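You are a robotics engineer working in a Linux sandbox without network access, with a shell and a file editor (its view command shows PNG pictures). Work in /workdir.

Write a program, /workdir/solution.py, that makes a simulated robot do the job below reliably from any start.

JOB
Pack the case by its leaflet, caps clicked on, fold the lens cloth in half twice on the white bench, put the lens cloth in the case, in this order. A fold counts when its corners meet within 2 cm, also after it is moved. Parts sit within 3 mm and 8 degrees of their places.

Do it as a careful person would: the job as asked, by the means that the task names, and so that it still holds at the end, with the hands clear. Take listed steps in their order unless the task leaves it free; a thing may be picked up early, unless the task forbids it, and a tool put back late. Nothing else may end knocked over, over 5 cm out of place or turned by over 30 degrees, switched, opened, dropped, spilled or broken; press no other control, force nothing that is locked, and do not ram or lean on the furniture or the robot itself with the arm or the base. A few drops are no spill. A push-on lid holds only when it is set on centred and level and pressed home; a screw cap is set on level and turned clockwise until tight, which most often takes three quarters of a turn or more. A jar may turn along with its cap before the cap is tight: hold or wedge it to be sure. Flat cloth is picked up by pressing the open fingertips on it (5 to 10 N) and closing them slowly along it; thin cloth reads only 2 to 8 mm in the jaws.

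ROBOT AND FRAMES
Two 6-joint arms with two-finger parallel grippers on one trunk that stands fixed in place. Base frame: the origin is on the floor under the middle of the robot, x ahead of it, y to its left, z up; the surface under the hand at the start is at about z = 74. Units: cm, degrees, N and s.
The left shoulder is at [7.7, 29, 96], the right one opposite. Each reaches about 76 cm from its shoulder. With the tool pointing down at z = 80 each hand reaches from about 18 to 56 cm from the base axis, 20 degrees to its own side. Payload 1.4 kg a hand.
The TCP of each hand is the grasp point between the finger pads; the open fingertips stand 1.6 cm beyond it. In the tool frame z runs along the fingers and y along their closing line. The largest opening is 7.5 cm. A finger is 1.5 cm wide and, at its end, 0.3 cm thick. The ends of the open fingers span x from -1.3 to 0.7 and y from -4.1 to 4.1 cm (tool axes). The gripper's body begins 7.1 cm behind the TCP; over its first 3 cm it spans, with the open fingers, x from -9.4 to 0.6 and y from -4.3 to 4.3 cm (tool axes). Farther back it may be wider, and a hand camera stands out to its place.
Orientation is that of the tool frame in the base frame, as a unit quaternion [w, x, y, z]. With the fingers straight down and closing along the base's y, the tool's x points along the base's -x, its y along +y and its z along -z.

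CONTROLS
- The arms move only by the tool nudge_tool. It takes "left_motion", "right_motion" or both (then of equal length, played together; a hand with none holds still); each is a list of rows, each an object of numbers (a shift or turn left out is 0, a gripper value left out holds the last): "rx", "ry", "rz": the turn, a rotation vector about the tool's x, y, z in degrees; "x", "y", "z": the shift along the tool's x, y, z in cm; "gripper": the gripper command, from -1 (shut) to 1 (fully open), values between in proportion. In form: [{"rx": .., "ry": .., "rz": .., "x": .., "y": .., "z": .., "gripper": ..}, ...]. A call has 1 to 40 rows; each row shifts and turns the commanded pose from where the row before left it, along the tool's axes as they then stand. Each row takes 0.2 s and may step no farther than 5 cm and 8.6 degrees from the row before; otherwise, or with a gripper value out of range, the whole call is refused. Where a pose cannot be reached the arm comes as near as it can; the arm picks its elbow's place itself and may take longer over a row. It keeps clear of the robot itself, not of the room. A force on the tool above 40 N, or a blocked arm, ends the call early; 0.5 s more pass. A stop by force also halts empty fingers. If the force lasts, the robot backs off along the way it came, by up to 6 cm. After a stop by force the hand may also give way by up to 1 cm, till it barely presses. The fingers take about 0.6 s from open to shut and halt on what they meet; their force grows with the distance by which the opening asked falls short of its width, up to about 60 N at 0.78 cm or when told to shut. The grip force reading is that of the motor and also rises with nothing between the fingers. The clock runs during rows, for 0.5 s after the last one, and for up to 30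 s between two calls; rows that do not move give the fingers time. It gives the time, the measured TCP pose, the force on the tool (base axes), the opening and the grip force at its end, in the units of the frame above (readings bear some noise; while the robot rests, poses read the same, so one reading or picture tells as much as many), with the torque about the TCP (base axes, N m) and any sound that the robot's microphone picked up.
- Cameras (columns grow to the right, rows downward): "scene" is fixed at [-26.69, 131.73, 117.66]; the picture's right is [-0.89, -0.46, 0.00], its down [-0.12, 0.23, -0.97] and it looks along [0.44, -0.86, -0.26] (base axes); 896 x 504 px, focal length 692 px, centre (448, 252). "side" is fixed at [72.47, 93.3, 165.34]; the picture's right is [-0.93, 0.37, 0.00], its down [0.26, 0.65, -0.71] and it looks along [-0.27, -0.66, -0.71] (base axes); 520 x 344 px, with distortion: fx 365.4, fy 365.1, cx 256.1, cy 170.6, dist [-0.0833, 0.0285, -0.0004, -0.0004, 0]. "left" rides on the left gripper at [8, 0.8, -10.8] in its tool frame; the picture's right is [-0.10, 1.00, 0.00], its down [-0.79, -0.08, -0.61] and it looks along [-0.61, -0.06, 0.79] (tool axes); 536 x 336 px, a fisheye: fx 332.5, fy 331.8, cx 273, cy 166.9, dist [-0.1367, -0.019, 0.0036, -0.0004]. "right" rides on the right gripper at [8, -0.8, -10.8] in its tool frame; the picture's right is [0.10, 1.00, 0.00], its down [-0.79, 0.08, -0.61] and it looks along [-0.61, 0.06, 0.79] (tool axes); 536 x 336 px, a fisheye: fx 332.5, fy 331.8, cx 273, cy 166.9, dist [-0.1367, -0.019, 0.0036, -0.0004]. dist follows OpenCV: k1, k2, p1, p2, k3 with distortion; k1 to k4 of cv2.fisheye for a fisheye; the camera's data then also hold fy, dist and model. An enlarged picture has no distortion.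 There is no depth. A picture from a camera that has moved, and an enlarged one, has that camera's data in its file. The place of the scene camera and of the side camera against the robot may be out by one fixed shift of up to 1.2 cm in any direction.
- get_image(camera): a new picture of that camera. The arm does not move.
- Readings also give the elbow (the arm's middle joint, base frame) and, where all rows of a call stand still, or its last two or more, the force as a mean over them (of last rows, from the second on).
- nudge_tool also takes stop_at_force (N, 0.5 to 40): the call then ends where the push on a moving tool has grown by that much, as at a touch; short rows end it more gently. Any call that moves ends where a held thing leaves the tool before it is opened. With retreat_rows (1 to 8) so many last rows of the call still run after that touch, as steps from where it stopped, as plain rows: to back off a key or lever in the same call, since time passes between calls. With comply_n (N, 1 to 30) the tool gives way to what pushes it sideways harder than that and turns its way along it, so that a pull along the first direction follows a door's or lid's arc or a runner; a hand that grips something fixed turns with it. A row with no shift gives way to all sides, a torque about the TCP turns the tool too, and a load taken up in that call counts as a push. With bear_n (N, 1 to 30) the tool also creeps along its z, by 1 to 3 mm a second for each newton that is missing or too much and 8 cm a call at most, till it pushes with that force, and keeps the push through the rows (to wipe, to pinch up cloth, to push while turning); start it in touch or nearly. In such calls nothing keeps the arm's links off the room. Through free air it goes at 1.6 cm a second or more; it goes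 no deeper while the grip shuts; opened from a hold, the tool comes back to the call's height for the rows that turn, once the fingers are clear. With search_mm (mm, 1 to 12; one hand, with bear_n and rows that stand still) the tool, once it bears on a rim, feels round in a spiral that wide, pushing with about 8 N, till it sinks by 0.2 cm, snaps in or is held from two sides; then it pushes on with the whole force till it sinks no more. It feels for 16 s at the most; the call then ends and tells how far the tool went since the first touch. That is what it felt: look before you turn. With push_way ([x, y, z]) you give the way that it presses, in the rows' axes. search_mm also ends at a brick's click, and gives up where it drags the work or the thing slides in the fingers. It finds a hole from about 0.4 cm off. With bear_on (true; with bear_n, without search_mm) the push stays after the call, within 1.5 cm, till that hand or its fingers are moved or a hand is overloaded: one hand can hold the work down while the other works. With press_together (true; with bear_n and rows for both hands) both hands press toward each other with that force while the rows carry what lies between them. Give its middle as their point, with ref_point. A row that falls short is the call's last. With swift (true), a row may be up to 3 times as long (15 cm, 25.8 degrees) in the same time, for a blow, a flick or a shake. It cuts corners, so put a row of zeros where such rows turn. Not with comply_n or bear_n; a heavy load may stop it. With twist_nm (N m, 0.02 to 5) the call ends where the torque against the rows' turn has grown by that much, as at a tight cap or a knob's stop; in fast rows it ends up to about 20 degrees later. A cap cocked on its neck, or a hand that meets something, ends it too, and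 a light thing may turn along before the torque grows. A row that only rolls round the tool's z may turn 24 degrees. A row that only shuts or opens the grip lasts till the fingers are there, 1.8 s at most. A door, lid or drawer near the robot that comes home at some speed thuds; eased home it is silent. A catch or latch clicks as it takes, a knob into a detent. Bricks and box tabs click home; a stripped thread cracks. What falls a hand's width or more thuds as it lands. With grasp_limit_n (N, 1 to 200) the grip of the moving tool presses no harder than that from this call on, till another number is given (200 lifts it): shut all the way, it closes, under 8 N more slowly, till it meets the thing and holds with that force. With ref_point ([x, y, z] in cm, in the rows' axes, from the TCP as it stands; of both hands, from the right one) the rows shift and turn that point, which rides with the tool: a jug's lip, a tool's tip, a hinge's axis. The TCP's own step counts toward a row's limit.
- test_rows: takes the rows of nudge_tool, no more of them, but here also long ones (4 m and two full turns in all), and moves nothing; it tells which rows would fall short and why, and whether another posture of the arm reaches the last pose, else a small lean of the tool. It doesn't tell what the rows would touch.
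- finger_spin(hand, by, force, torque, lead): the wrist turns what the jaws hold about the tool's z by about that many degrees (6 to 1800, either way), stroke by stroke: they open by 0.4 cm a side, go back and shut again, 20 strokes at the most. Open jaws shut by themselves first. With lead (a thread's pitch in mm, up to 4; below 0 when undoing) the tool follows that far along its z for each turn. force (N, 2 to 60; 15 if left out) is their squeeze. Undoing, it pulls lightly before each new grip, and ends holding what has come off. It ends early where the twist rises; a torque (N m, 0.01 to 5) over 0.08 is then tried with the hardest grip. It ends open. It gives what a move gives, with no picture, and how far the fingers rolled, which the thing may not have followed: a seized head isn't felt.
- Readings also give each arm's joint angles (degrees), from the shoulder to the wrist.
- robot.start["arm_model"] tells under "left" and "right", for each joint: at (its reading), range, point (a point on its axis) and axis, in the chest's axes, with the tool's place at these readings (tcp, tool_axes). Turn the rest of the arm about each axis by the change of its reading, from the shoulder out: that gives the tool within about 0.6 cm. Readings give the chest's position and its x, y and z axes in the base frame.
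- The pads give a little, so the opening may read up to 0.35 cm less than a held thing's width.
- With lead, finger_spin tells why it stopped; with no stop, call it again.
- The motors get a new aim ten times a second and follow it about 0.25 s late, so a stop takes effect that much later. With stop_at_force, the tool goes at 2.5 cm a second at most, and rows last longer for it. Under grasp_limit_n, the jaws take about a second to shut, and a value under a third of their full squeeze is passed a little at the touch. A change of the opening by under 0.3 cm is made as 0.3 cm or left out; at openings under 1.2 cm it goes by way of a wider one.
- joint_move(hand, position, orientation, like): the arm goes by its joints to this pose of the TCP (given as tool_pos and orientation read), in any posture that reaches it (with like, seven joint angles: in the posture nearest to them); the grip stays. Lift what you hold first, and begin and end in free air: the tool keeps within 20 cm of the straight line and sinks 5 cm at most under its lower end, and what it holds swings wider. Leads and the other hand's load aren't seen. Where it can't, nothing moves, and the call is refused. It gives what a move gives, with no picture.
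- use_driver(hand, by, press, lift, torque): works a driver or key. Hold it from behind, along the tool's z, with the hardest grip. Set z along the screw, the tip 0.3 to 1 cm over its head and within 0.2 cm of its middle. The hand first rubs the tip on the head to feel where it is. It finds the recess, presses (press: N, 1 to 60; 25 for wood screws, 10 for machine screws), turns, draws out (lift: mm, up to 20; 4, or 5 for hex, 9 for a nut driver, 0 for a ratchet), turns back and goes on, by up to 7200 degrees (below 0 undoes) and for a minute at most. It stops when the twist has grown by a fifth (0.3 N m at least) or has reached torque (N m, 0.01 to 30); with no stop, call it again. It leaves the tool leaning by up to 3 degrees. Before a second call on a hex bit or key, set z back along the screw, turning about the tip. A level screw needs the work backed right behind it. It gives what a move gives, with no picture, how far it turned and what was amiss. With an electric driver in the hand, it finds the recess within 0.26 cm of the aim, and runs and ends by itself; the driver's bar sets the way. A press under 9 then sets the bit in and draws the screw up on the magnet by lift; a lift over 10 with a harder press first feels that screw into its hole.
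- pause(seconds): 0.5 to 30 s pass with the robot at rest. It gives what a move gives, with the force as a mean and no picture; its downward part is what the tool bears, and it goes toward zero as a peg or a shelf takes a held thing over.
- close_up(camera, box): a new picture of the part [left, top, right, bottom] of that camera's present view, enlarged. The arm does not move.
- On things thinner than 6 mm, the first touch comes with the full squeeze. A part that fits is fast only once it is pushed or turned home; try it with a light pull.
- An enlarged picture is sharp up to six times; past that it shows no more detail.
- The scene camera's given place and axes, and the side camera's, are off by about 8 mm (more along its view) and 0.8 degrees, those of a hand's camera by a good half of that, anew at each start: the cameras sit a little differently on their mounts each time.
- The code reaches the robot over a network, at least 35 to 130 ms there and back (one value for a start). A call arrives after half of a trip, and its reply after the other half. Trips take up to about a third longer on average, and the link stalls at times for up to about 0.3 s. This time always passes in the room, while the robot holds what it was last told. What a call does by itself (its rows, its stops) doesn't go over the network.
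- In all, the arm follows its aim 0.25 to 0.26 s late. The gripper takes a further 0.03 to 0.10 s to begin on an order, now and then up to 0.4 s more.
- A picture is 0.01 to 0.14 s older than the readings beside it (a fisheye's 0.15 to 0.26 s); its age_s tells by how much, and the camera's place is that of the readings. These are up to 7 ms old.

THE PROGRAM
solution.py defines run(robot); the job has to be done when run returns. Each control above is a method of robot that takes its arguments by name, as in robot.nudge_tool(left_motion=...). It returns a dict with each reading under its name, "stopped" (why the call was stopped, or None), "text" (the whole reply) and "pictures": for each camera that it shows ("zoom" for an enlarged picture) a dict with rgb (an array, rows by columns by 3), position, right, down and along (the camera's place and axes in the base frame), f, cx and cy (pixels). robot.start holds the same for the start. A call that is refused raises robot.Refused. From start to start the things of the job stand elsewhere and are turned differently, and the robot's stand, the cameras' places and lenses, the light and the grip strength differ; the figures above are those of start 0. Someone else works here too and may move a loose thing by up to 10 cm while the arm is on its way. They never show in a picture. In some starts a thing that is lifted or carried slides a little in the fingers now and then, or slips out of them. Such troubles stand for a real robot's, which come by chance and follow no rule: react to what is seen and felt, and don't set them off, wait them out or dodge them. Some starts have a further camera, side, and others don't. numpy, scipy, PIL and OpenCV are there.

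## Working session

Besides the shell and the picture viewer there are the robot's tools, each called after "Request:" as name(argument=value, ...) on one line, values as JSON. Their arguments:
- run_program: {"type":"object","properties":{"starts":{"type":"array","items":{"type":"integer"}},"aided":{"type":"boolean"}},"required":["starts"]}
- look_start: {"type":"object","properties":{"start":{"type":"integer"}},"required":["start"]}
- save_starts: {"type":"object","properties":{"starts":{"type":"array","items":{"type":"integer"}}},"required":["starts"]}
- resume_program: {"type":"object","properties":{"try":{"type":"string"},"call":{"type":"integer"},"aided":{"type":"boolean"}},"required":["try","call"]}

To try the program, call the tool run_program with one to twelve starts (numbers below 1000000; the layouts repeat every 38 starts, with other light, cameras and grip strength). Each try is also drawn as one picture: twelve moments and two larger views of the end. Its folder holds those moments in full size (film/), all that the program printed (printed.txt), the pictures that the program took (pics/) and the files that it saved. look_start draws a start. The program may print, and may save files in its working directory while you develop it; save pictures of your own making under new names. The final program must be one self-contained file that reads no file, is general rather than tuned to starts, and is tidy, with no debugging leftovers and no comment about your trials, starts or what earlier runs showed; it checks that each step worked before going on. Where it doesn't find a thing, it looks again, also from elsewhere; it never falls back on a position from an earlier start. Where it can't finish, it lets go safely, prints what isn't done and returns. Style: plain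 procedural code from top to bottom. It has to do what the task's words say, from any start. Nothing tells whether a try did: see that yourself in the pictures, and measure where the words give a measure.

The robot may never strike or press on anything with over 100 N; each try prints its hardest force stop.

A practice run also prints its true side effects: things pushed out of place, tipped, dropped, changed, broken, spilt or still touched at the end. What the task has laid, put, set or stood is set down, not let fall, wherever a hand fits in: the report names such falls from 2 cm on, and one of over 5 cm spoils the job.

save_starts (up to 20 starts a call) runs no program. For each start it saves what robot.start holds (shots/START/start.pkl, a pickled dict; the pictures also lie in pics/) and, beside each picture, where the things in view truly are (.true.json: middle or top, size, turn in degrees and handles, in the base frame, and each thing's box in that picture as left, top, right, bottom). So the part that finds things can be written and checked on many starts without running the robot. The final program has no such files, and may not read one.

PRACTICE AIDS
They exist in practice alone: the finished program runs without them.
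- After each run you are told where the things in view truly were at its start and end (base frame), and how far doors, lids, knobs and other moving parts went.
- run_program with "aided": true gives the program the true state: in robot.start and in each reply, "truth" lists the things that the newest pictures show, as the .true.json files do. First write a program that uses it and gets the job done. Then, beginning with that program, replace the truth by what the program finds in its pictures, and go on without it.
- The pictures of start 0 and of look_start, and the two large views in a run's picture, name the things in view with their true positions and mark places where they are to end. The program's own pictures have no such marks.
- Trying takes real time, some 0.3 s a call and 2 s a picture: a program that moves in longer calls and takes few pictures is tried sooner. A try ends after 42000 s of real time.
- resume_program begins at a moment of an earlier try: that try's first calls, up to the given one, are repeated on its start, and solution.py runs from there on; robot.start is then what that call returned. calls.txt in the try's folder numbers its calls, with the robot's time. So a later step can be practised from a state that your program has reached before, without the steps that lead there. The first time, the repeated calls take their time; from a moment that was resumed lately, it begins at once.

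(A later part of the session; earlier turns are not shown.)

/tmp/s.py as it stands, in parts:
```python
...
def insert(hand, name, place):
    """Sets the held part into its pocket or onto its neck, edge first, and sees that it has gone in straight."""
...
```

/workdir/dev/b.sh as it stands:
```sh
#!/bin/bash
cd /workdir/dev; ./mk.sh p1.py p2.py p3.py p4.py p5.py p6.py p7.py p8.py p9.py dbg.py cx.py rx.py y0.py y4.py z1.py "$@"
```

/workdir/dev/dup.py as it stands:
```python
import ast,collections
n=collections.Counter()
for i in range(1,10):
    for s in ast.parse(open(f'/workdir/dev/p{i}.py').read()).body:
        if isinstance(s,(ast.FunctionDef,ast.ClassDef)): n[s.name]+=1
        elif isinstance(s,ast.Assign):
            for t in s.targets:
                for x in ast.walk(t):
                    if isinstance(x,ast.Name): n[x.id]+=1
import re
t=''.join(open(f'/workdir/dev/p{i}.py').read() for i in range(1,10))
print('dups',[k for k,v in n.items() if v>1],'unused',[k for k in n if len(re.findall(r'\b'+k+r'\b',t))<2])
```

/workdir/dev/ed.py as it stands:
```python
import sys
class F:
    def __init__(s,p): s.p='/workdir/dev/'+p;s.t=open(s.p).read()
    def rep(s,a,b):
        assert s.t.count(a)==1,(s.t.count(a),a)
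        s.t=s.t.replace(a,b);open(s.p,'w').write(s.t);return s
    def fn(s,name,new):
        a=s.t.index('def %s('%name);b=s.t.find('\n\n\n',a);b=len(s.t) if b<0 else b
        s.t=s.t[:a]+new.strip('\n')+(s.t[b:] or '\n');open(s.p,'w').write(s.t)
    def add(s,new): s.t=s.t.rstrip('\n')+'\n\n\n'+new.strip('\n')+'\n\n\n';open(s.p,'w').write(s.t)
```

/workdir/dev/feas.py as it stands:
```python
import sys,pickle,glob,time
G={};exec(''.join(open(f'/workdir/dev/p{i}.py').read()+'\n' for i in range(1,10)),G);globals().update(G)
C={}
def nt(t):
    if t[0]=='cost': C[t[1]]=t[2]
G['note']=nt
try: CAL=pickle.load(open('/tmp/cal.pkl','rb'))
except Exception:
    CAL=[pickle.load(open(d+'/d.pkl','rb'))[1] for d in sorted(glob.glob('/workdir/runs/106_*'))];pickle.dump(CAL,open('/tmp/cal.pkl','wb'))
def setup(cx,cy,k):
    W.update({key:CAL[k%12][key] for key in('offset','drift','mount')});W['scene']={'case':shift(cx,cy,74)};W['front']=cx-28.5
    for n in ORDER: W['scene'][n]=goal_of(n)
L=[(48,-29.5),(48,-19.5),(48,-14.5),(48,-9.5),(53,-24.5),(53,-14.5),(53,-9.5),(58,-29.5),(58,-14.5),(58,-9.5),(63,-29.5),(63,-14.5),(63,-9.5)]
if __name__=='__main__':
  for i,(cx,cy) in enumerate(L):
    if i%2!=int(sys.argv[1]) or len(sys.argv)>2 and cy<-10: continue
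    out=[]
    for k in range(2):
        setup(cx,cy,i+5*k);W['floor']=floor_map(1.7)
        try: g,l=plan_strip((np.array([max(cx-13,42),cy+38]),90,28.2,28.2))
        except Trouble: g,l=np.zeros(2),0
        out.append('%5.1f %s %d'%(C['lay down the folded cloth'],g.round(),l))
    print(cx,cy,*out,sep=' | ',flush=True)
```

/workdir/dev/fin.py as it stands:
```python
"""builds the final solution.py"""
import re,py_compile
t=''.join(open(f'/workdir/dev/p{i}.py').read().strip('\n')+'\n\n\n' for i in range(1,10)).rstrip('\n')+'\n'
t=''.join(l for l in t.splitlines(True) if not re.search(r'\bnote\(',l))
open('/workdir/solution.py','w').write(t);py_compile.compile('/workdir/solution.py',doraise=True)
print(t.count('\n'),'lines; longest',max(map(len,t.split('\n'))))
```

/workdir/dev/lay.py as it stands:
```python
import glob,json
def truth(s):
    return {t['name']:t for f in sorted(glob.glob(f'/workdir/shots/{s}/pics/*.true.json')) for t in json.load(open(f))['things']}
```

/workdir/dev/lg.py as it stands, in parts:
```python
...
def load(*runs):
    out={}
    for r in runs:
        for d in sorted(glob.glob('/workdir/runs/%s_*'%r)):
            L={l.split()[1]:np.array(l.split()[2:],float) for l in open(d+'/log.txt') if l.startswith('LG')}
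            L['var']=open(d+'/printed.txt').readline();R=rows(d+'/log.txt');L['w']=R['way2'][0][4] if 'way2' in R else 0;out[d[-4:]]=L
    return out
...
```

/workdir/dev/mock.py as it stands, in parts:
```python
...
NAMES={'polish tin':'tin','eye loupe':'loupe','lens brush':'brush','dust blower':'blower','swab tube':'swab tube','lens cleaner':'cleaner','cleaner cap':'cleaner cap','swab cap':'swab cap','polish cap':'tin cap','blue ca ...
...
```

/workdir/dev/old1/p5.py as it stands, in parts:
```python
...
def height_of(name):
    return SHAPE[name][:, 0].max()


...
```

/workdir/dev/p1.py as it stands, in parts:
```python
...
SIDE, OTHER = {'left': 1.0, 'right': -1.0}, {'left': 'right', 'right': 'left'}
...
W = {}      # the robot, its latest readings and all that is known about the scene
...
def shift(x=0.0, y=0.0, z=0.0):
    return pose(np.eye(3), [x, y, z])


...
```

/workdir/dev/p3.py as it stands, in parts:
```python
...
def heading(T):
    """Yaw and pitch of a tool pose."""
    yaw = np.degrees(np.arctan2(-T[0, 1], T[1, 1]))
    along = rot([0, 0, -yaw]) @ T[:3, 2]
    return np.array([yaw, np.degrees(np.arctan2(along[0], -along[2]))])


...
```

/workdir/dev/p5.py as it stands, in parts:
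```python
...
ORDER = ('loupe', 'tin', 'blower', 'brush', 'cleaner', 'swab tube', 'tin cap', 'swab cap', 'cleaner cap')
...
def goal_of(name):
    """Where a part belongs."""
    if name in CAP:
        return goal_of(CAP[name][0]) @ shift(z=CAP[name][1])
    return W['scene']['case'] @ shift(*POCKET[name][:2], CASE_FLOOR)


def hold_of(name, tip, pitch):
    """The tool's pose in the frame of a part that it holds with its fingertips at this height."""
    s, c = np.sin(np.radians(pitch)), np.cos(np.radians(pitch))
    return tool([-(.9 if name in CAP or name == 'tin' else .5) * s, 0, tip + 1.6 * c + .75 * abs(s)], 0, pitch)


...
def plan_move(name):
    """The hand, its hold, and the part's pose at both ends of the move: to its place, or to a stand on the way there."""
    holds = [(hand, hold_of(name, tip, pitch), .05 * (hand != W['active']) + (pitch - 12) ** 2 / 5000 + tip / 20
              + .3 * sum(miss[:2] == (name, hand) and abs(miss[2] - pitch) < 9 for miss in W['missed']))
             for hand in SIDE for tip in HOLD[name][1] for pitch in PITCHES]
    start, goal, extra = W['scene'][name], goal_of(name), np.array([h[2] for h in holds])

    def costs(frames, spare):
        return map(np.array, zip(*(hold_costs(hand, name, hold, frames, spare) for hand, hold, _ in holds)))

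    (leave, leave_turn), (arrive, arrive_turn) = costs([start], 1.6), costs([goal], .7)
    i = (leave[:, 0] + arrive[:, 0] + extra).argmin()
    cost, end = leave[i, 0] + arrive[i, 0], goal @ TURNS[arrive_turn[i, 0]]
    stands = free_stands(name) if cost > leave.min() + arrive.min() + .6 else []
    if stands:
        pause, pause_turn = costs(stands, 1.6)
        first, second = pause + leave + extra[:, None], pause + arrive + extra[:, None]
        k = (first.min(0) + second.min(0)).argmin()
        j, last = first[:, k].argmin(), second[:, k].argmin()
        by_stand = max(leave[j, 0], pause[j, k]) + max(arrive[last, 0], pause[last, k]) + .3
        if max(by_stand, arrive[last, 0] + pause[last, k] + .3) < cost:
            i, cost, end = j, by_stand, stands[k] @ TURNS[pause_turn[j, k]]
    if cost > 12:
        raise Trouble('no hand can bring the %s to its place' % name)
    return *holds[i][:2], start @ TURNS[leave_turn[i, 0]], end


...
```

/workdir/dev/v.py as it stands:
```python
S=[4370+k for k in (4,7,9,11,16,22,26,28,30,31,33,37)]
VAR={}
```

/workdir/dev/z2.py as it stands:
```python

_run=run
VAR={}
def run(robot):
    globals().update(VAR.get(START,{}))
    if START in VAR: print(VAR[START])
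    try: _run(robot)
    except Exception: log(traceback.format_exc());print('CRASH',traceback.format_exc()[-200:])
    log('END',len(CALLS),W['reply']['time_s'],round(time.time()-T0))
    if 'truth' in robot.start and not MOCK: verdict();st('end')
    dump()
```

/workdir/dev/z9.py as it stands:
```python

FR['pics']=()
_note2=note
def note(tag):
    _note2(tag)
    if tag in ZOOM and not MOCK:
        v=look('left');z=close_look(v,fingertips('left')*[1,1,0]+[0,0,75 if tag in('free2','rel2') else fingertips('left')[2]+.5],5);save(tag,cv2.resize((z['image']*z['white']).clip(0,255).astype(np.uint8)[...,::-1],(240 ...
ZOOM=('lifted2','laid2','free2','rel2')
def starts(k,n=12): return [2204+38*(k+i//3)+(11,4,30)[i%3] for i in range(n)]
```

```bash
cd /workdir/dev; cat p6.py
```

```text
# ---------------------------------------------------------------- packing

IN_FINGERS = np.array([.6, .25, .6, 2, 6, .001])
SWINGS = (0, 20, -20, 40, -40)
IN_CASE = np.array([.3, .3, .3, 6, 6, .001])
ASIDE = .15 * np.array([(0, 0), (0, 0), (-1, 0), (1, 0), (0, 1), (0, -1), (0, 0)])      # aims of the tries to set a part in


def look_at(hand, name, around=3):
    """A picture and a close look at a part. Other loose parts that the picture shows to be gone are forgotten."""
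    view, half = look(hand), height_of(name) / 2
    for other, T in list(W['scene'].items()):
        if other not in (name, 'case') and T[2, 3] < BENCH + .3:
            _, share, count, _ = fit([view], other, T, ON_BENCH / 2, (1, .4, .15))
            if count > 30 and share < .3:
                note(('aim', 'gone', other))
                lose(other)
    return [view, close_look(view, apply(W['scene'][name], [0, 0, half - .5]), half + around)]


def follow_case(view):
    """If the view shows the case elsewhere, moves it there with its contents; tells whether it did."""
    seen, case = see_case(view), W['scene']['case']
    off = np.zeros(6) if seen is None else between(case, seen[0]) * [1, 1, 0, 0, 0, 1]
    moved = norm(off[:2]) > 1.5 or abs(off[5]) > 3
    for name in ['case'] + [name for name in SHAPE if seated(name)] if moved else []:
        W['scene'][name] = case @ twist(off) @ inv(case) @ W['scene'][name]
    return moved


def watch(hand, name, held=()):
    """Views of a part from the hand and, if the case shows how they go together, one from the parked hand."""
    views = look_at(hand, name)
    aligned = align(views, held)
    if (not aligned or norm((views[0]['tool'] - tool_now(hand))[:3, 3]) > 1.2) and follow_case(look(OTHER[hand])):
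        raise Trouble('the case has been moved')
    if aligned:
        far = look_at(OTHER[hand], name, 8)
        for view in far:
            view['other hand'] = views[0]['tool'], opening(hand)
        if align(far):
            return views + far[1:]
    return views


def find_again(name):
    """Seeks a part that is not where it was thought to be: first near there, then all over the bench."""
    places, views = ground_places(), []
    regions = [places[norm(places - W['lost'][name]) < 15]] if name in W['lost'] else []
    for region, looks in zip(regions + [places], (3, 6) if regions else (7,)):
        targets = region[::1 + len(region) // 150] + [0, 0, 2]
        need = np.ones(len(targets))
        for k in range(looks):
            hand, T, worth = best_view(SIDE, targets, need)
            use(hand)
            travel(hand, T, FULL_OPEN)
            views.append(look(hand))
            align(views[-1:])
            need = need * (1 - .8 * worth)
            found = search_part(views[-3:], name, region) if k else None
            if found is not None:
                W['scene'][name] = found
                return
    raise Trouble('the %s is not to be found' % name)


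def lose(name):
    if name in W['scene']:
        W['lost'][name] = np.r_[W['scene'].pop(name)[:2, 3], BENCH]


def holds(hand, name):
    return W['squeeze'][hand] < 200 and -1.5 < opening(hand) - 2 * HOLD[name][0] < .8 and opening(hand) > .5


def pick(hand, name, hold):
    """Takes a part with the hold and lifts it a little; tells whether it was there and came along."""
    width, planned = 2 * HOLD[name][0] + 2, W['scene'][name]
    above = planned @ hold @ shift(z=-np.clip((height_of(name) + 2.8 - hold[2, 3]) / -hold[2, 2], 5, 9))
    cloud = apply(above, hand_points(width))
    travel(hand, shift(z=np.clip((floor_under(cloud, 1.2) + 1.2 - cloud[:, 2]).max(), 0, 8)) @ above, width)
    for rise, spread in ((1.0, .8), (0, .3)):
        spread = [spread, spread, .2, .001, .001, .001] if planned[2, 2] > .9999 else [spread] * 3 + [4, 4, .001]
        seen = see_part(look_at(hand, name), name, [W['scene'][name]], spread)
        if seen is None or norm(seen[:3, 3] - planned[:3, 3]) > 2:
            if rise:
                return False
            seen = W['scene'][name]
        W['scene'][name], T = seen, shift(z=rise) @ seen @ hold
        if rise:
            travel(hand, T)
        else:
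            glide(hand, T, .5)
        settle(hand, T, within=(.3, .3, .3, 3, 3, 5) if rise else (.12, .12, .12, 1.2, 1.2, 5))
    note(('down', hand, name))
    W['grip'] = inv(tool_now(hand)) @ seen
    W['grip'][1, 3] = 0
    W['first grip'] = W['grip']
    W['squeeze'][hand] = HOLD[name][2]
    set_fingers(hand, [0, 0])
    if holds(hand, name):
        glide(hand, shift(z=2) @ tool_now(hand), .5)
    note(('up', hand, name))
    return holds(hand, name)


def see_held(hand, name, goal, swings=(0,)):
    """Finds how the part lies in the fingers. Gives its goal, moved by the arm's present error."""
    if not holds(hand, name):
        raise Trouble('the %s slipped from the fingers' % name)
    W['scene'][name] = tool_now(hand) @ W['grip']
    views = watch(hand, name, [name])
    pads = views[0]['tool'] @ shift(z=1)
    guesses = [pads @ twist([0, 0, 0, 0, swing, 0]) @ inv(pads) @ W['scene'][name] @ shift(z=-slip)
               for swing in swings for slip in (0, 1)]
    seen = see_part(views, name, guesses, IN_FINGERS / (1 if len(views) > 2 else 2))
    if seen is None:
        raise Trouble('the %s is not seen in the fingers' % name)
    W['scene'][name], W['grip'] = seen, inv(views[0]['tool']) @ seen
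    if name in CAP and goal[2, 3] > BENCH + 2:
        base = see_part(views, CAP[name][0], [goal_of(CAP[name][0])], [.2, .2, .1, 4, 4, .001])
        goal = goal if base is None else pose(goal[:3, :3], apply(base, [0, 0, CAP[name][1]]))
    note(('held', name, seen, goal, len(views)))
    return tool_now(hand) @ inv(views[0]['tool']) @ goal


def carry(hand, name, goal):
    """Brings the held part to a pose in free air."""
    travel(hand, goal @ inv(W['grip']), load=(name, apply(W['grip'], part_points(name))))


def hover(hand, goal, rise, within):
    """Brings the held part over the goal: first up or across, then down."""
    miss = miss_of(hand, shift(z=rise) @ goal, W['grip'])
    if norm(miss[:2]) > .3 and abs(miss[2]) > .3:
        corner = shift(*-miss[:2], rise) if miss[2] > 0 else shift(z=rise - miss[2])
        settle(hand, corner @ goal, W['grip'], (.25, .25, .3, 4, 4, 8), 4)
    if miss[2] < -.8:
        glide(hand, shift(z=rise + .2) @ goal @ inv(W['grip']), .5)
    settle(hand, shift(z=rise) @ goal, W['grip'], (within, within, .2, 1.5, 1.5, 6))


def strain(hand, grip, forces):
    """By how many degrees each joint gives when the frame grip pushes with each force (base axes)."""
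    now = tool_now(hand)
    lever = np.degrees(jacobian(hand, joints_for(hand, now), shift(*(now @ grip)[:3, 3]))[:3]) / 100
    return forces @ lever / STIFFNESS


def leads(hand, grip, forces):
    """By how much each joint's command has to lead for the frame grip to push with each force."""
    lead = strain(hand, grip, forces)
    return W['sag'][hand] + lead + SLACK * np.tanh(lead)


def press(hand, grip, force):
    """Pushes the frame grip straight down with the force."""
    start, end = joints_for(hand, W['command'][hand]), read_joints(hand) + leads(hand, grip, np.array([0, 0, -force]))
    return send({hand: [start + (end - start) * k for k in (.34, .67, 1, 1)]})


def rub(hand, T, force, sideways):
    """Presses the held part down at the pose and pushes it round in all directions, so that it finds its way in."""
    k = np.arange(14)
    round_about = sideways * np.interp(k, [0, 2, 11, 13], [0, 1, 1, 0])[:, None] * direction(45 * k + 180) * [1, 1.4]
    forces = np.c_[(round_about + [.08 * force, 0]) @ T[:2, :2].T, -force * np.interp(k, [0, 2, 11, 13], [.3, 1, 1, .7])]
    return send({hand: motor_angles(hand, T @ inv(W['grip'])) + leads(hand, W['grip'], forces)})


def lower(hand, goal, entry, lean):
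    """Lowers the held part step by step, but no farther than it follows. Gives its height over the goal."""
    for k, rise in enumerate(np.arange(entry - .3, -.75, -.45)):
        glide(hand, shift(z=rise) @ goal @ twist(lean * ([k < 1] * 3 + [k < 2] * 3)) @ inv(W['grip']), .25)
        left = -miss_of(hand, goal, W['grip'])[2]
        if left > rise + .5 or left < .15:
            break
    return left


def aim(hand, name, place, goal, spot, rise):
    """Brings the held part by sight over a spot near its goal. Gives the goal as last seen."""
    for _ in range(3):
        hover(hand, goal @ spot, rise, .15)
        goal = see_held(hand, name, place)
        slid = between(inv(W['first grip']), inv(W['grip']))
        if norm(slid[:3]) > 1.8 or norm(slid[3:]) > 12:
            raise Trouble('the %s has slid in the fingers' % name)
        miss = miss_of(hand, goal @ spot, W['grip'])
        if norm(miss[:2]) < .25 and norm(miss[3:5]) < 3:
            break
    hover(hand, goal @ spot, rise, .1)
    return goal


def insert(hand, name, place):
    """Sets the held part into its pocket or onto its neck, edge first, and sees that it has gone in straight."""
    entry = CAP[name][2] - CAP[name][1] if name in CAP else FOAM_TOP - CASE_FLOOR
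    over = height_of(CAP[name][0]) - CAP[name][1] if name in CAP else entry
    deep, lean = max(entry - .5, .55), np.array([-.25, 0, 0, 0, -4 if name in CAP else 4, 0])
    carry(hand, name, shift(z=over + 2) @ place)
    goal = see_held(hand, name, place, SWINGS)
    if norm(between(W['first grip'], W['grip'])[3:]) > 12:
        raise Trouble('the %s has swung in the fingers' % name)
    hover(hand, goal, over + .8, .2)
    for aside in ASIDE:
        goal = aim(hand, name, place, goal, shift(*aside) @ twist(lean), entry + .6)
        spot = goal @ shift(*aside)
        left = lower(hand, spot, entry, lean)
        note(('tap', hand, name, goal))
        for sideways in (1, 1.8, 2.6):
            if left > deep and norm(miss_of(hand, spot, W['grip'])[:2]) < .45 and 'snap' not in W['heard']:
                rub(hand, shift(z=entry - .1) @ spot @ twist(lean * [0, 0, 0, 1, 1, 1]), 4, sideways)
                left = -miss_of(hand, goal, W['grip'])[2]
                note(('rub', hand, name, goal))
        if 'snap' in W['heard']:
            return
        if left < deep + .15:
            glide(hand, shift(z=-.3) @ goal @ inv(W['grip']), .25)
            goal = see_held(hand, name, place)
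            miss = miss_of(hand, goal, W['grip'])
            note(('in', name, miss))
            if -miss[2] < deep and norm(miss[:2]) < .35 and norm(miss[3:5]) < 8:
                return
        press(hand, np.eye(4), 0)
        glide(hand, shift(z=entry + .8 + miss_of(hand, goal, W['grip'])[2]) @ tool_now(hand), .3)
    raise Trouble('the %s does not go in' % name)


def click_on(hand, name):
    """Presses a held cap harder and harder till it snaps on."""
    for force in range(4, 33, 4):
        if 'snap' in W['heard'] or not press(hand, W['grip'], force):
            break
    note(('clicked', name, force, W['heard']))
    if 'snap' in W['heard']:
        W['clicked'].add(name)


def set_down(hand, name, place):
    """Stands the held part on the bench."""
    carry(hand, name, shift(z=2) @ place)
    try:
        place = see_held(hand, name, place, SWINGS)
    except Trouble:
        if not holds(hand, name):
            raise
    hover(hand, place, .7, .5)
    glide(hand, shift(z=-.6) @ place @ inv(W['grip']), .3)
    W['scene'][name] = shift(*(tool_now(hand) @ W['grip'])[:2, 3], BENCH)


def put_aside(hand, name):
    """Stands the held part on some free spot; tells whether it stayed in the fingers till there."""
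    for _ in range(3):
        try:
            set_down(hand, name, plan_stand(hand, name))
            return True
        except Trouble:
            note(('trouble',))
            W['scene'][name] = tool_now(hand) @ W['grip']
            if not holds(hand, name):
                return False
            glide(hand, shift(z=3) @ tool_now(hand), 1)
    foot = apply(tool_now(hand) @ W['grip'], part_points(name))
    glide(hand, shift(z=(floor_under(foot, 0, [name]) - foot[:, 2]).max()) @ tool_now(hand), .5)
    return False


def let_go(hand, name):
    """Eases the arm, opens the fingers as far as there is room and lifts them off the part."""
    press(hand, np.eye(4), 0)
    T, widths = tool_now(hand), 2 * HOLD[name][0] + np.array([.9, 1.4, 2])
    costs = np.array([crowding(apply(T, hand_points(width)), [name]) for width in widths])
    set_fingers(hand, [widths[costs <= costs[0] + .1].max()] * 2)
    W['squeeze'][hand] = 200
    glide(hand, T @ shift(z=-np.clip((W['scene'][name][2, 3] + height_of(name) + 2.5 - T[2, 3]) / -T[2, 2], 5, 8)), 1)


def seated(name):
    if name not in W['scene'] or name in CAP and name not in W['clicked']:
        return False
    off = between(goal_of(name), W['scene'][name])
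    return norm(off[:2]) < .4 and abs(off[2]) < .25 and norm(off[3:5]) < 6.5


def review(hand, name):
    """Looks whether the part just put in, and those before it, sit in their places."""
    W['scene'][name] = goal_of(name)
    views = watch(hand, name)
    for other in ORDER:
        if other == name or seated(other) or other in W['clicked'] and other not in W['scene']:
            goal = goal_of(other)
            _, share, count, _ = fit(views, other, goal, IN_CASE / 6, (.15, .1))
            note(('review', other, share, count))
            W['scene'][other] = goal
            if other == name or share < .6 and count > 60:
                guesses = [goal @ twist([0, 0, rise, *tilt * direction(way), 0])
                           for rise, tilt in ((.7, 20), (1, 45)) for way in range(0, 360, 60)]
                seen = see_part(views, other, [goal, goal @ shift(z=1.3)] + guesses, IN_CASE)
                note(('seat', other, seen))
                if seen is None:
                    lose(other)
                else:
                    W['scene'][other] = seen


def move_part(name):
    """Takes a part to its place or nearer to it. If that goes amiss, it is stood on the bench or sought anew."""
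    for cap in W['clicked']:
        if CAP[cap][0] == name:
            W['scene'].pop(cap, None)
    hand, hold, W['scene'][name], end = plan_move(name)
    use(hand)
    W['heard'], there = '', False
    try:
        there = pick(hand, name, hold)
        if not there:
            raise Trouble('the %s was not taken' % name)
        if end[2, 3] > BENCH:
            insert(hand, name, end)
            if name in CAP:
                click_on(hand, name)
        else:
            set_down(hand, name, end)
    except Trouble:
        note(('trouble',))
        W['missed'].append((name, hand, heading(hold)[1]))
        if holds(hand, name):
            there = put_aside(hand, name)
        elif W['squeeze'][hand] < 200:
            there, W['scene'][name] = False, tool_now(hand) @ W['grip']
    let_go(hand, name)
    if norm((W['scene'][name] - goal_of(name))[:2, 3]) < 1.5:
        review(hand, name)
    elif not there:
        lose(name)


def pack_case():
    """Puts the parts in and the caps on, in the leaflet's order, till all are seen in their places."""
    tries = dict.fromkeys(ORDER, 0)
    while not all(map(seated, ORDER)):
        unplaced = [name for name in ORDER if not seated(name)]
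        name = next((name for name in unplaced if name not in {*W['scene'], *W['clicked']} and tries[name] < 3), unplaced[0])
        tries[name] += 1
        if tries[name] > 14:
            raise Trouble('the %s does not get into its place' % name)
        try:
            if name in W['scene']:
                move_part(name)
            else:
                find_again(name)
        except Trouble:
            note(('trouble',))
            tries[name] += 2
            lose(name)
            back_off()
```

```bash
cd /workdir/dev; ./b.sh z2.py z9.py v.py; PACK=1 timeout 570 python3 mock.py 11 | tail -3; grep -n "PLAN\|TROUBLE\|clicked\|seat" /tmp/mock/log.txt | cut -c1-150 | head -50
```

```text
MOCK 11 done 361 calls 670 s sim 173 s real
1:34 48.800000000000125 PLAN loupe right pitch 20.0 z 3.8 [-10.  20.] [40. 20.] 
9:  seat v34 loupe 0.9 [ 0.02  0.01 -0.    0.05  0.04] err [-0.05 -0.02 -0.  ] 0
10:70 77.20000000000034 PLAN tin right pitch 20.0 z 3.3 [20. 20.] [50. 20.] 
18:  seat v54 tin 0.88 [ 0.02  0.01 -0.   -0.03 -0.03] err [-0.07 -0.03 -0.  ] 0
19:105 97.60000000000042 PLAN blower right pitch 20.0 z 4.8 [-50.  20.] [20. 20.] 
27:  seat v74 blower 0.93 [ 0.03  0.01  0.    0.04 -0.15] err [-0.07 -0.02  0.  ] 0
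28:155 134.80000000000024 PLAN brush right pitch 20.0 z 4.8 [60. 20.] [20. 20.] 
36:  seat v94 brush 0.99 [ 0.02  0.03  0.01  0.03 -0.1 ] err [-0.09 -0.04  0.01] 0
37:191 158.79999999999933 PLAN cleaner right pitch 28.0 z 5.7 [30. 28.] [10. 28.] 
45:  seat v114 cleaner 0.96 [ 0.03  0.01  0.01  0.05 -0.2 ] err [-0.08 -0.02  0.01] 0
46:241 194.99999999999812 PLAN swab tube right pitch 28.0 z 4.6 [ 0. 28.] [10. 28.] 
55:  seat v134 swab tube 0.94 [ 0.01 -0.01  0.01  0.14  0.16] err [-0.12 -0.01  0.01] 0
56:292 233.9999999999968 PLAN tin cap right pitch 20.0 z 2.0 [60. 20.] [20. 20.] 
65:  clicked tin cap 4 heard: snap
67:  seat v154 tin cap 0.99 [-0.    0.    0.01  0.23 -0.03] err [-0.06 -0.06 -0.02] 0
68:327 257.59999999999593 PLAN swab cap right pitch 28.0 z 2.3 [20. 28.] [20. 28.] 
71:  TROUBLE Trouble: the swab cap was not taken
78:342 271.19999999999567 PLAN swab cap right pitch 41.0 z 2.2 [80. 41.] [20. 41.] 
81:  TROUBLE Trouble: the swab cap was not taken
88:357 288.7999999999952 PLAN swab cap right pitch 50.0 z 2.2 [80. 50.] [20. 50.] 
91:  TROUBLE Trouble: the swab cap was not taken
98:372 312.39999999999435 PLAN swab cap right pitch 28.0 z 2.3 [20. 28.] [20. 28.] 
101:  TROUBLE Trouble: the swab cap was not taken
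108:387 330.7999999999938 PLAN swab cap left pitch 50.0 z 2.2 [-100.   50.] [-40.  50.] 
115:  clicked swab cap 4 heard: snap
118:  seat v194 swab cap 0.98 [ 0.02 -0.06 -0.01 -0.1  -0.02] err [-0.12 -0.01  0.01] 0
119:420 361.39999999999304 PLAN cleaner cap right pitch 28.0 z 2.9 [40. 28.] [10. 28.] 
126:  clicked cleaner cap 4 heard: snap
130:  seat v210 cleaner cap 1.0 [-0.01  0.04 -0.02  0.21 -0.35] err [-0.08 -0.05  0.02] 0
```

```bash
cd /workdir/dev; sed -n 66,90p /tmp/mock/log.txt | cut -c1-170; python3 - <<'E'
import pickle,numpy as np
C=pickle.load(open('/tmp/mock/d.pkl','rb'))[2]
for i in range(327,343):
    c=C[i]
    if c: print(i,c.get('by'),np.round(c['right_tool_pos'],2),round(c['right_width'],2),np.round(c['true']['swab cap'][0],2))
E
```

```text
   ! 321 None heard: snap
  seat v154 tin cap 0.99 [-0.    0.    0.01  0.23 -0.03] err [-0.06 -0.06 -0.02] 0
327 257.59999999999593 PLAN swab cap right pitch 28.0 z 2.3 [20. 28.] [20. 28.] 
  fit v155 0.99 228 [-0.01 -0.01 -0.  ]
  fit v157 0.99 217 [-0. -0.  0.]
  TROUBLE Trouble: the swab cap was not taken
  search swab cap 0.91 0.91 137 [ 0.   0.   1.  38.2 -5.6 74.1]
  search swab cap 0.6 0.43 120 [ 0.1  1.  -0.1 38.1 -6.2 75. ]
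  search swab cap 0.57 0.4 131 [-0.4  0.9  0.  38.1 -6.2 75.2]
  search swab cap 0.56 0.59 146 [ 1.   0.3 -0.2 37.7 -5.7 74.8]
  search swab cap 0.55 0.43 148 [ 0.6 -0.8 -0.  37.8 -5.2 75. ]
  search swab cap 0.55 0.61 189 [ 0.2 -0.9  0.2 38.1 -5.  74.5]
342 271.19999999999567 PLAN swab cap right pitch 41.0 z 2.2 [80. 41.] [20. 41.] 
  fit v161 0.99 210 [ 0.02  0.02 -0.03]
  fit v163 0.99 211 [ 0.02 -0.   -0.01]
  TROUBLE Trouble: the swab cap was not taken
  search swab cap 0.92 0.96 141 [ 0.  -0.   1.  38.2 -5.5 74. ]
  search swab cap 0.58 0.44 152 [ 0.5 -0.9 -0.1 37.8 -4.9 74.8]
  search swab cap 0.54 0.51 150 [ 0.8 -0.6 -0.1 37.6 -5.1 75. ]
  search swab cap 0.54 0.69 241 [-0.5  0.8  0.4 38.5 -6.  74.4]
  search swab cap 0.52 0.46 147 [ 0.3 -0.9 -0.1 38.  -5.  74.8]
  search swab cap 0.49 0.68 247 [-0.4  0.8  0.4 38.4 -6.  74.4]
357 288.7999999999952 PLAN swab cap right pitch 50.0 z 2.2 [80. 50.] [20. 50.] 
  fit v167 1.00 213 [0.05 0.01 0.03]
  fit v169 0.99 208 [-0.02 -0.    0.  ]
327 follow travel [36.19 -7.12 80.81] 4.78 [38.8  -6.2  74.67]
330 follow travel [38.39 -6.33 77.39] 4.78 [38.8  -6.2  74.67]
333 follow glide [38.39 -6.33 76.39] 4.78 [38.8  -6.2  74.67]
334 set_fingers pick [38.39 -6.33 76.39] 0.0 [38.8  -6.2  74.67]
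335 press let_go [38.39 -6.33 76.39] 0.0 [38.8  -6.2  74.67]
336 set_fingers let_go [38.39 -6.33 76.39] 4.78 [38.8  -6.2  74.67]
337 follow glide [36.19 -7.13 80.81] 4.78 [38.8  -6.2  74.67]
338 follow travel [28.74 -7.06 92.07] 7.5 [38.8  -6.2  74.67]
340 follow travel [ 42.13 -16.53  92.07] 7.5 [38.8  -6.2  74.67]
342 follow travel [ 38.12 -10.09  80.15] 4.78 [38.8  -6.2  74.67]
```

```bash
cd /workdir/dev; cat feas2.py; nproc; grep -n "def crowding" -A14 p*.py | head -40; grep -h "PLAN cleaner cap\|PLAN swab cap" ../runs/11[2-9]_*/log.txt ../runs/120_*/log.txt | awk '{print $4,$5,$8,$10}' | sort | uniq -c
```

```text
from feas import *
width=length=28.2;span=width-2*INSET
for cx,cy,k in(((48,-9.5,3),(63,-9.5,12))[int(sys.argv[1])],):
    setup(cx,cy,k);W['floor']=floor_map(1.7);print(cx,cy)
    for goal_line in range(-20,21,5):
        middles, left = free_places(goal_line, width + 3, length / 2 + 3, 1.5), direction(goal_line + 90)
        ends = middles - (length / 4 - 2.3) * left
        cost = np.min([sum(flip_costs(middles + astray * left, goal_line + 90, length / 2, width, pull) for astray in (0, 2.5)) / 2 for pull in PULLS], 0)
        o=[]
        for i in np.nonzero(cost<60)[0][:60]:
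            liked, way = {hand: (0, 20, ROLL[hand]) for hand in SIDE}, LAY[[0, 3, -1]]
            c=np.array([lean_pair(point, goal_line + SWING * aside, span, liked, LOOSE if aside else STRICT)[0] for point, aside in zip(way_points(ends[i], goal_line, way)[0], way[:, 0])])
            o.append((cost[i]+c.mean(),'%s %.0f %s'%(middles[i],cost[i],c.round())))
        print(goal_line,len(o),*[x[1] for x in sorted(o)[:3]],sep=' | ')
2
p3.py:210:def crowding(clouds, skip=()):
p3.py-211-    """For each cloud of points a cost that grows as it nears things; about 1 where it all but touches one."""
p3.py-212-    cost = np.exp((BENCH - clouds[..., 2].min(-1)) / .3)
p3.py-213-    for distance, top in obstacles(clouds, skip):
p3.py-214-        cost += np.exp(np.minimum(-np.maximum(distance, clouds[..., 2] - top).min(-1) / .3, 9))
p3.py-215-    return cost
p3.py-216-
p3.py-217-
p3.py-218-def placed_points(poses, points):
p3.py-219-    return np.einsum('nij,kj->nki', poses[:, :3, :3], points) + poses[:, None, :3, 3]
p3.py-220-
p3.py-221-
p3.py-222-def heading(T):
p3.py-223-    """Yaw and pitch of a tool pose."""
p3.py-224-    yaw = np.degrees(np.arctan2(-T[0, 1], T[1, 1]))
--
p3_v13.py:205:def crowding(clouds, skip=()):
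p3_v13.py-206-    """For each cloud of points a cost that grows as it nears things; about 1 where it all but touches one."""
p3_v13.py-207-    cost = np.exp((BENCH - clouds[..., 2].min(-1)) / .3)
p3_v13.py-208-    for distance, top in obstacles(clouds, skip):
p3_v13.py-209-        cost += np.exp(np.minimum(-np.maximum(distance, clouds[..., 2] - top).min(-1) / .3, 9))
p3_v13.py-210-    return cost
p3_v13.py-211-
p3_v13.py-212-
p3_v13.py-213-def placed_points(poses, points):
p3_v13.py-214-    return np.einsum('nij,kj->nki', poses[:, :3, :3], points) + poses[:, None, :3, 3]
p3_v13.py-215-
p3_v13.py-216-
p3_v13.py-217-def heading(T):
p3_v13.py-218-    """Yaw and pitch of a tool pose."""
p3_v13.py-219-    yaw = np.degrees(np.arctan2(-T[0, 1], T[1, 1]))
      2 cleaner cap -10.0 2.8
      4 cleaner cap 20.0 2.9
     10 cleaner cap 28.0 2.9
      4 cleaner cap 35.0 2.8
      8 cleaner cap 41.0 2.8
      4 cleaner cap 46.0 2.8
      7 cleaner cap 50.0 2.7
      3 swab cap 20.0 2.0
     10 swab cap 28.0 2.0
      6 swab cap 35.0 2.0
      6 swab cap 41.0 1.9
      5 swab cap 46.0 1.9
      5 swab cap 50.0 1.9
      1 swab cap 54.0 1.8
```

```bash
cd /workdir/dev; python3 - <<'E'
from ed import F
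F('p5.py').rep("""              + .3 * sum(miss[:2] == (name, hand) and abs(miss[2] - pitch) < 9 for miss in W['missed']))
""","""              + .3 * sum(miss[:2] == (name, hand) and abs(miss[2] - pitch) < 9 for miss in W['missed'])
              + .6 * (height_of(name) - tip < .9))
""")
E
cat > sc.py <<'E'
from tv import *
sys.path.insert(0,'dev')
from lay import truth
from mock import NAMES
for lay in map(int,sys.argv[1:]):
    T=truth(lay);S={NAMES[n]:shift(t['centre'][0],t['centre'][1],74) for n,t in T.items() if n in NAMES}
    W.update(scene=S,active='right',missed=[],front=S['case'][0,3]-28.3,cloth=np.array(T['lens cloth']['corners'])[:,:2],offset={h:np.zeros(6) for h in SIDE},drift={h:np.zeros(3) for h in SIDE})
    for n in ORDER[:7]: S[n]=goal_of(n)
    o=[]
    for k in range(4):
        try: h,hold,a,b=plan_move('swab cap')
        except Trouble as e: o.append(str(e));break
        p=heading(hold)[1];o.append('%s p%.0f tip %.2f%s'%(h,p,hold[2,3]-hold_of('swab cap',0,p)[2,3],' stand' if b[2,3]<74.1 else ''));W['active']=h
        if b[2,3]>74.1: break
        S['swab cap']=shift(*b[:3,3])
    print(lay,S['case'][:2,3],o,flush=True)
E
timeout 500 python3 sc.py 11 4 0 1 9 7 31 25 32 6 14 10 29 2 24
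```

```text
11 [ 53.  -24.5] ['right p28 tip 0.25']
4 [ 53.  -19.5] ['right p35 tip 0.25']
0 [ 58.  -14.5] ['right p46 tip 0.25']
1 [58.  -9.5] ['left p46 tip 0.25']
9 [ 58.  -19.5] ['right p41 tip 0.25']
7 [ 58.  -29.5] ['right p35 tip 0.25']
31 [ 63.  -29.5] ['right p46 tip 0.25']
25 [ 63.  -14.5] ['right p52 tip 0.25']
32 [ 63.  -14.5] ['right p52 tip 0.25']
6 [ 63.  -14.5] ['right p52 tip 0.25']
14 [ 63.  -14.5] ['right p52 tip 0.25']
10 [63.  -9.5] ['left p50 tip 0.25']
29 [48.  -9.5] ['left p28 tip 0.25']
2 [ 48.  -14.5] ['right p28 tip 0.25']
24 [53.  -9.5] ['left p35 tip 0.25']
```

```bash
cd /workdir/dev; python3 fin.py; python3 dup.py; cp ../solution.py final_v3.py; timeout 550 python3 mock.py 11 | tail -3
```

```text
2242 lines; longest 133
dups [] unused []
Not done: folding the cloth, putting the cloth in the case, as the cloth does not get folded.
MOCK 11 done 551 calls 1377 s sim 305 s real
```

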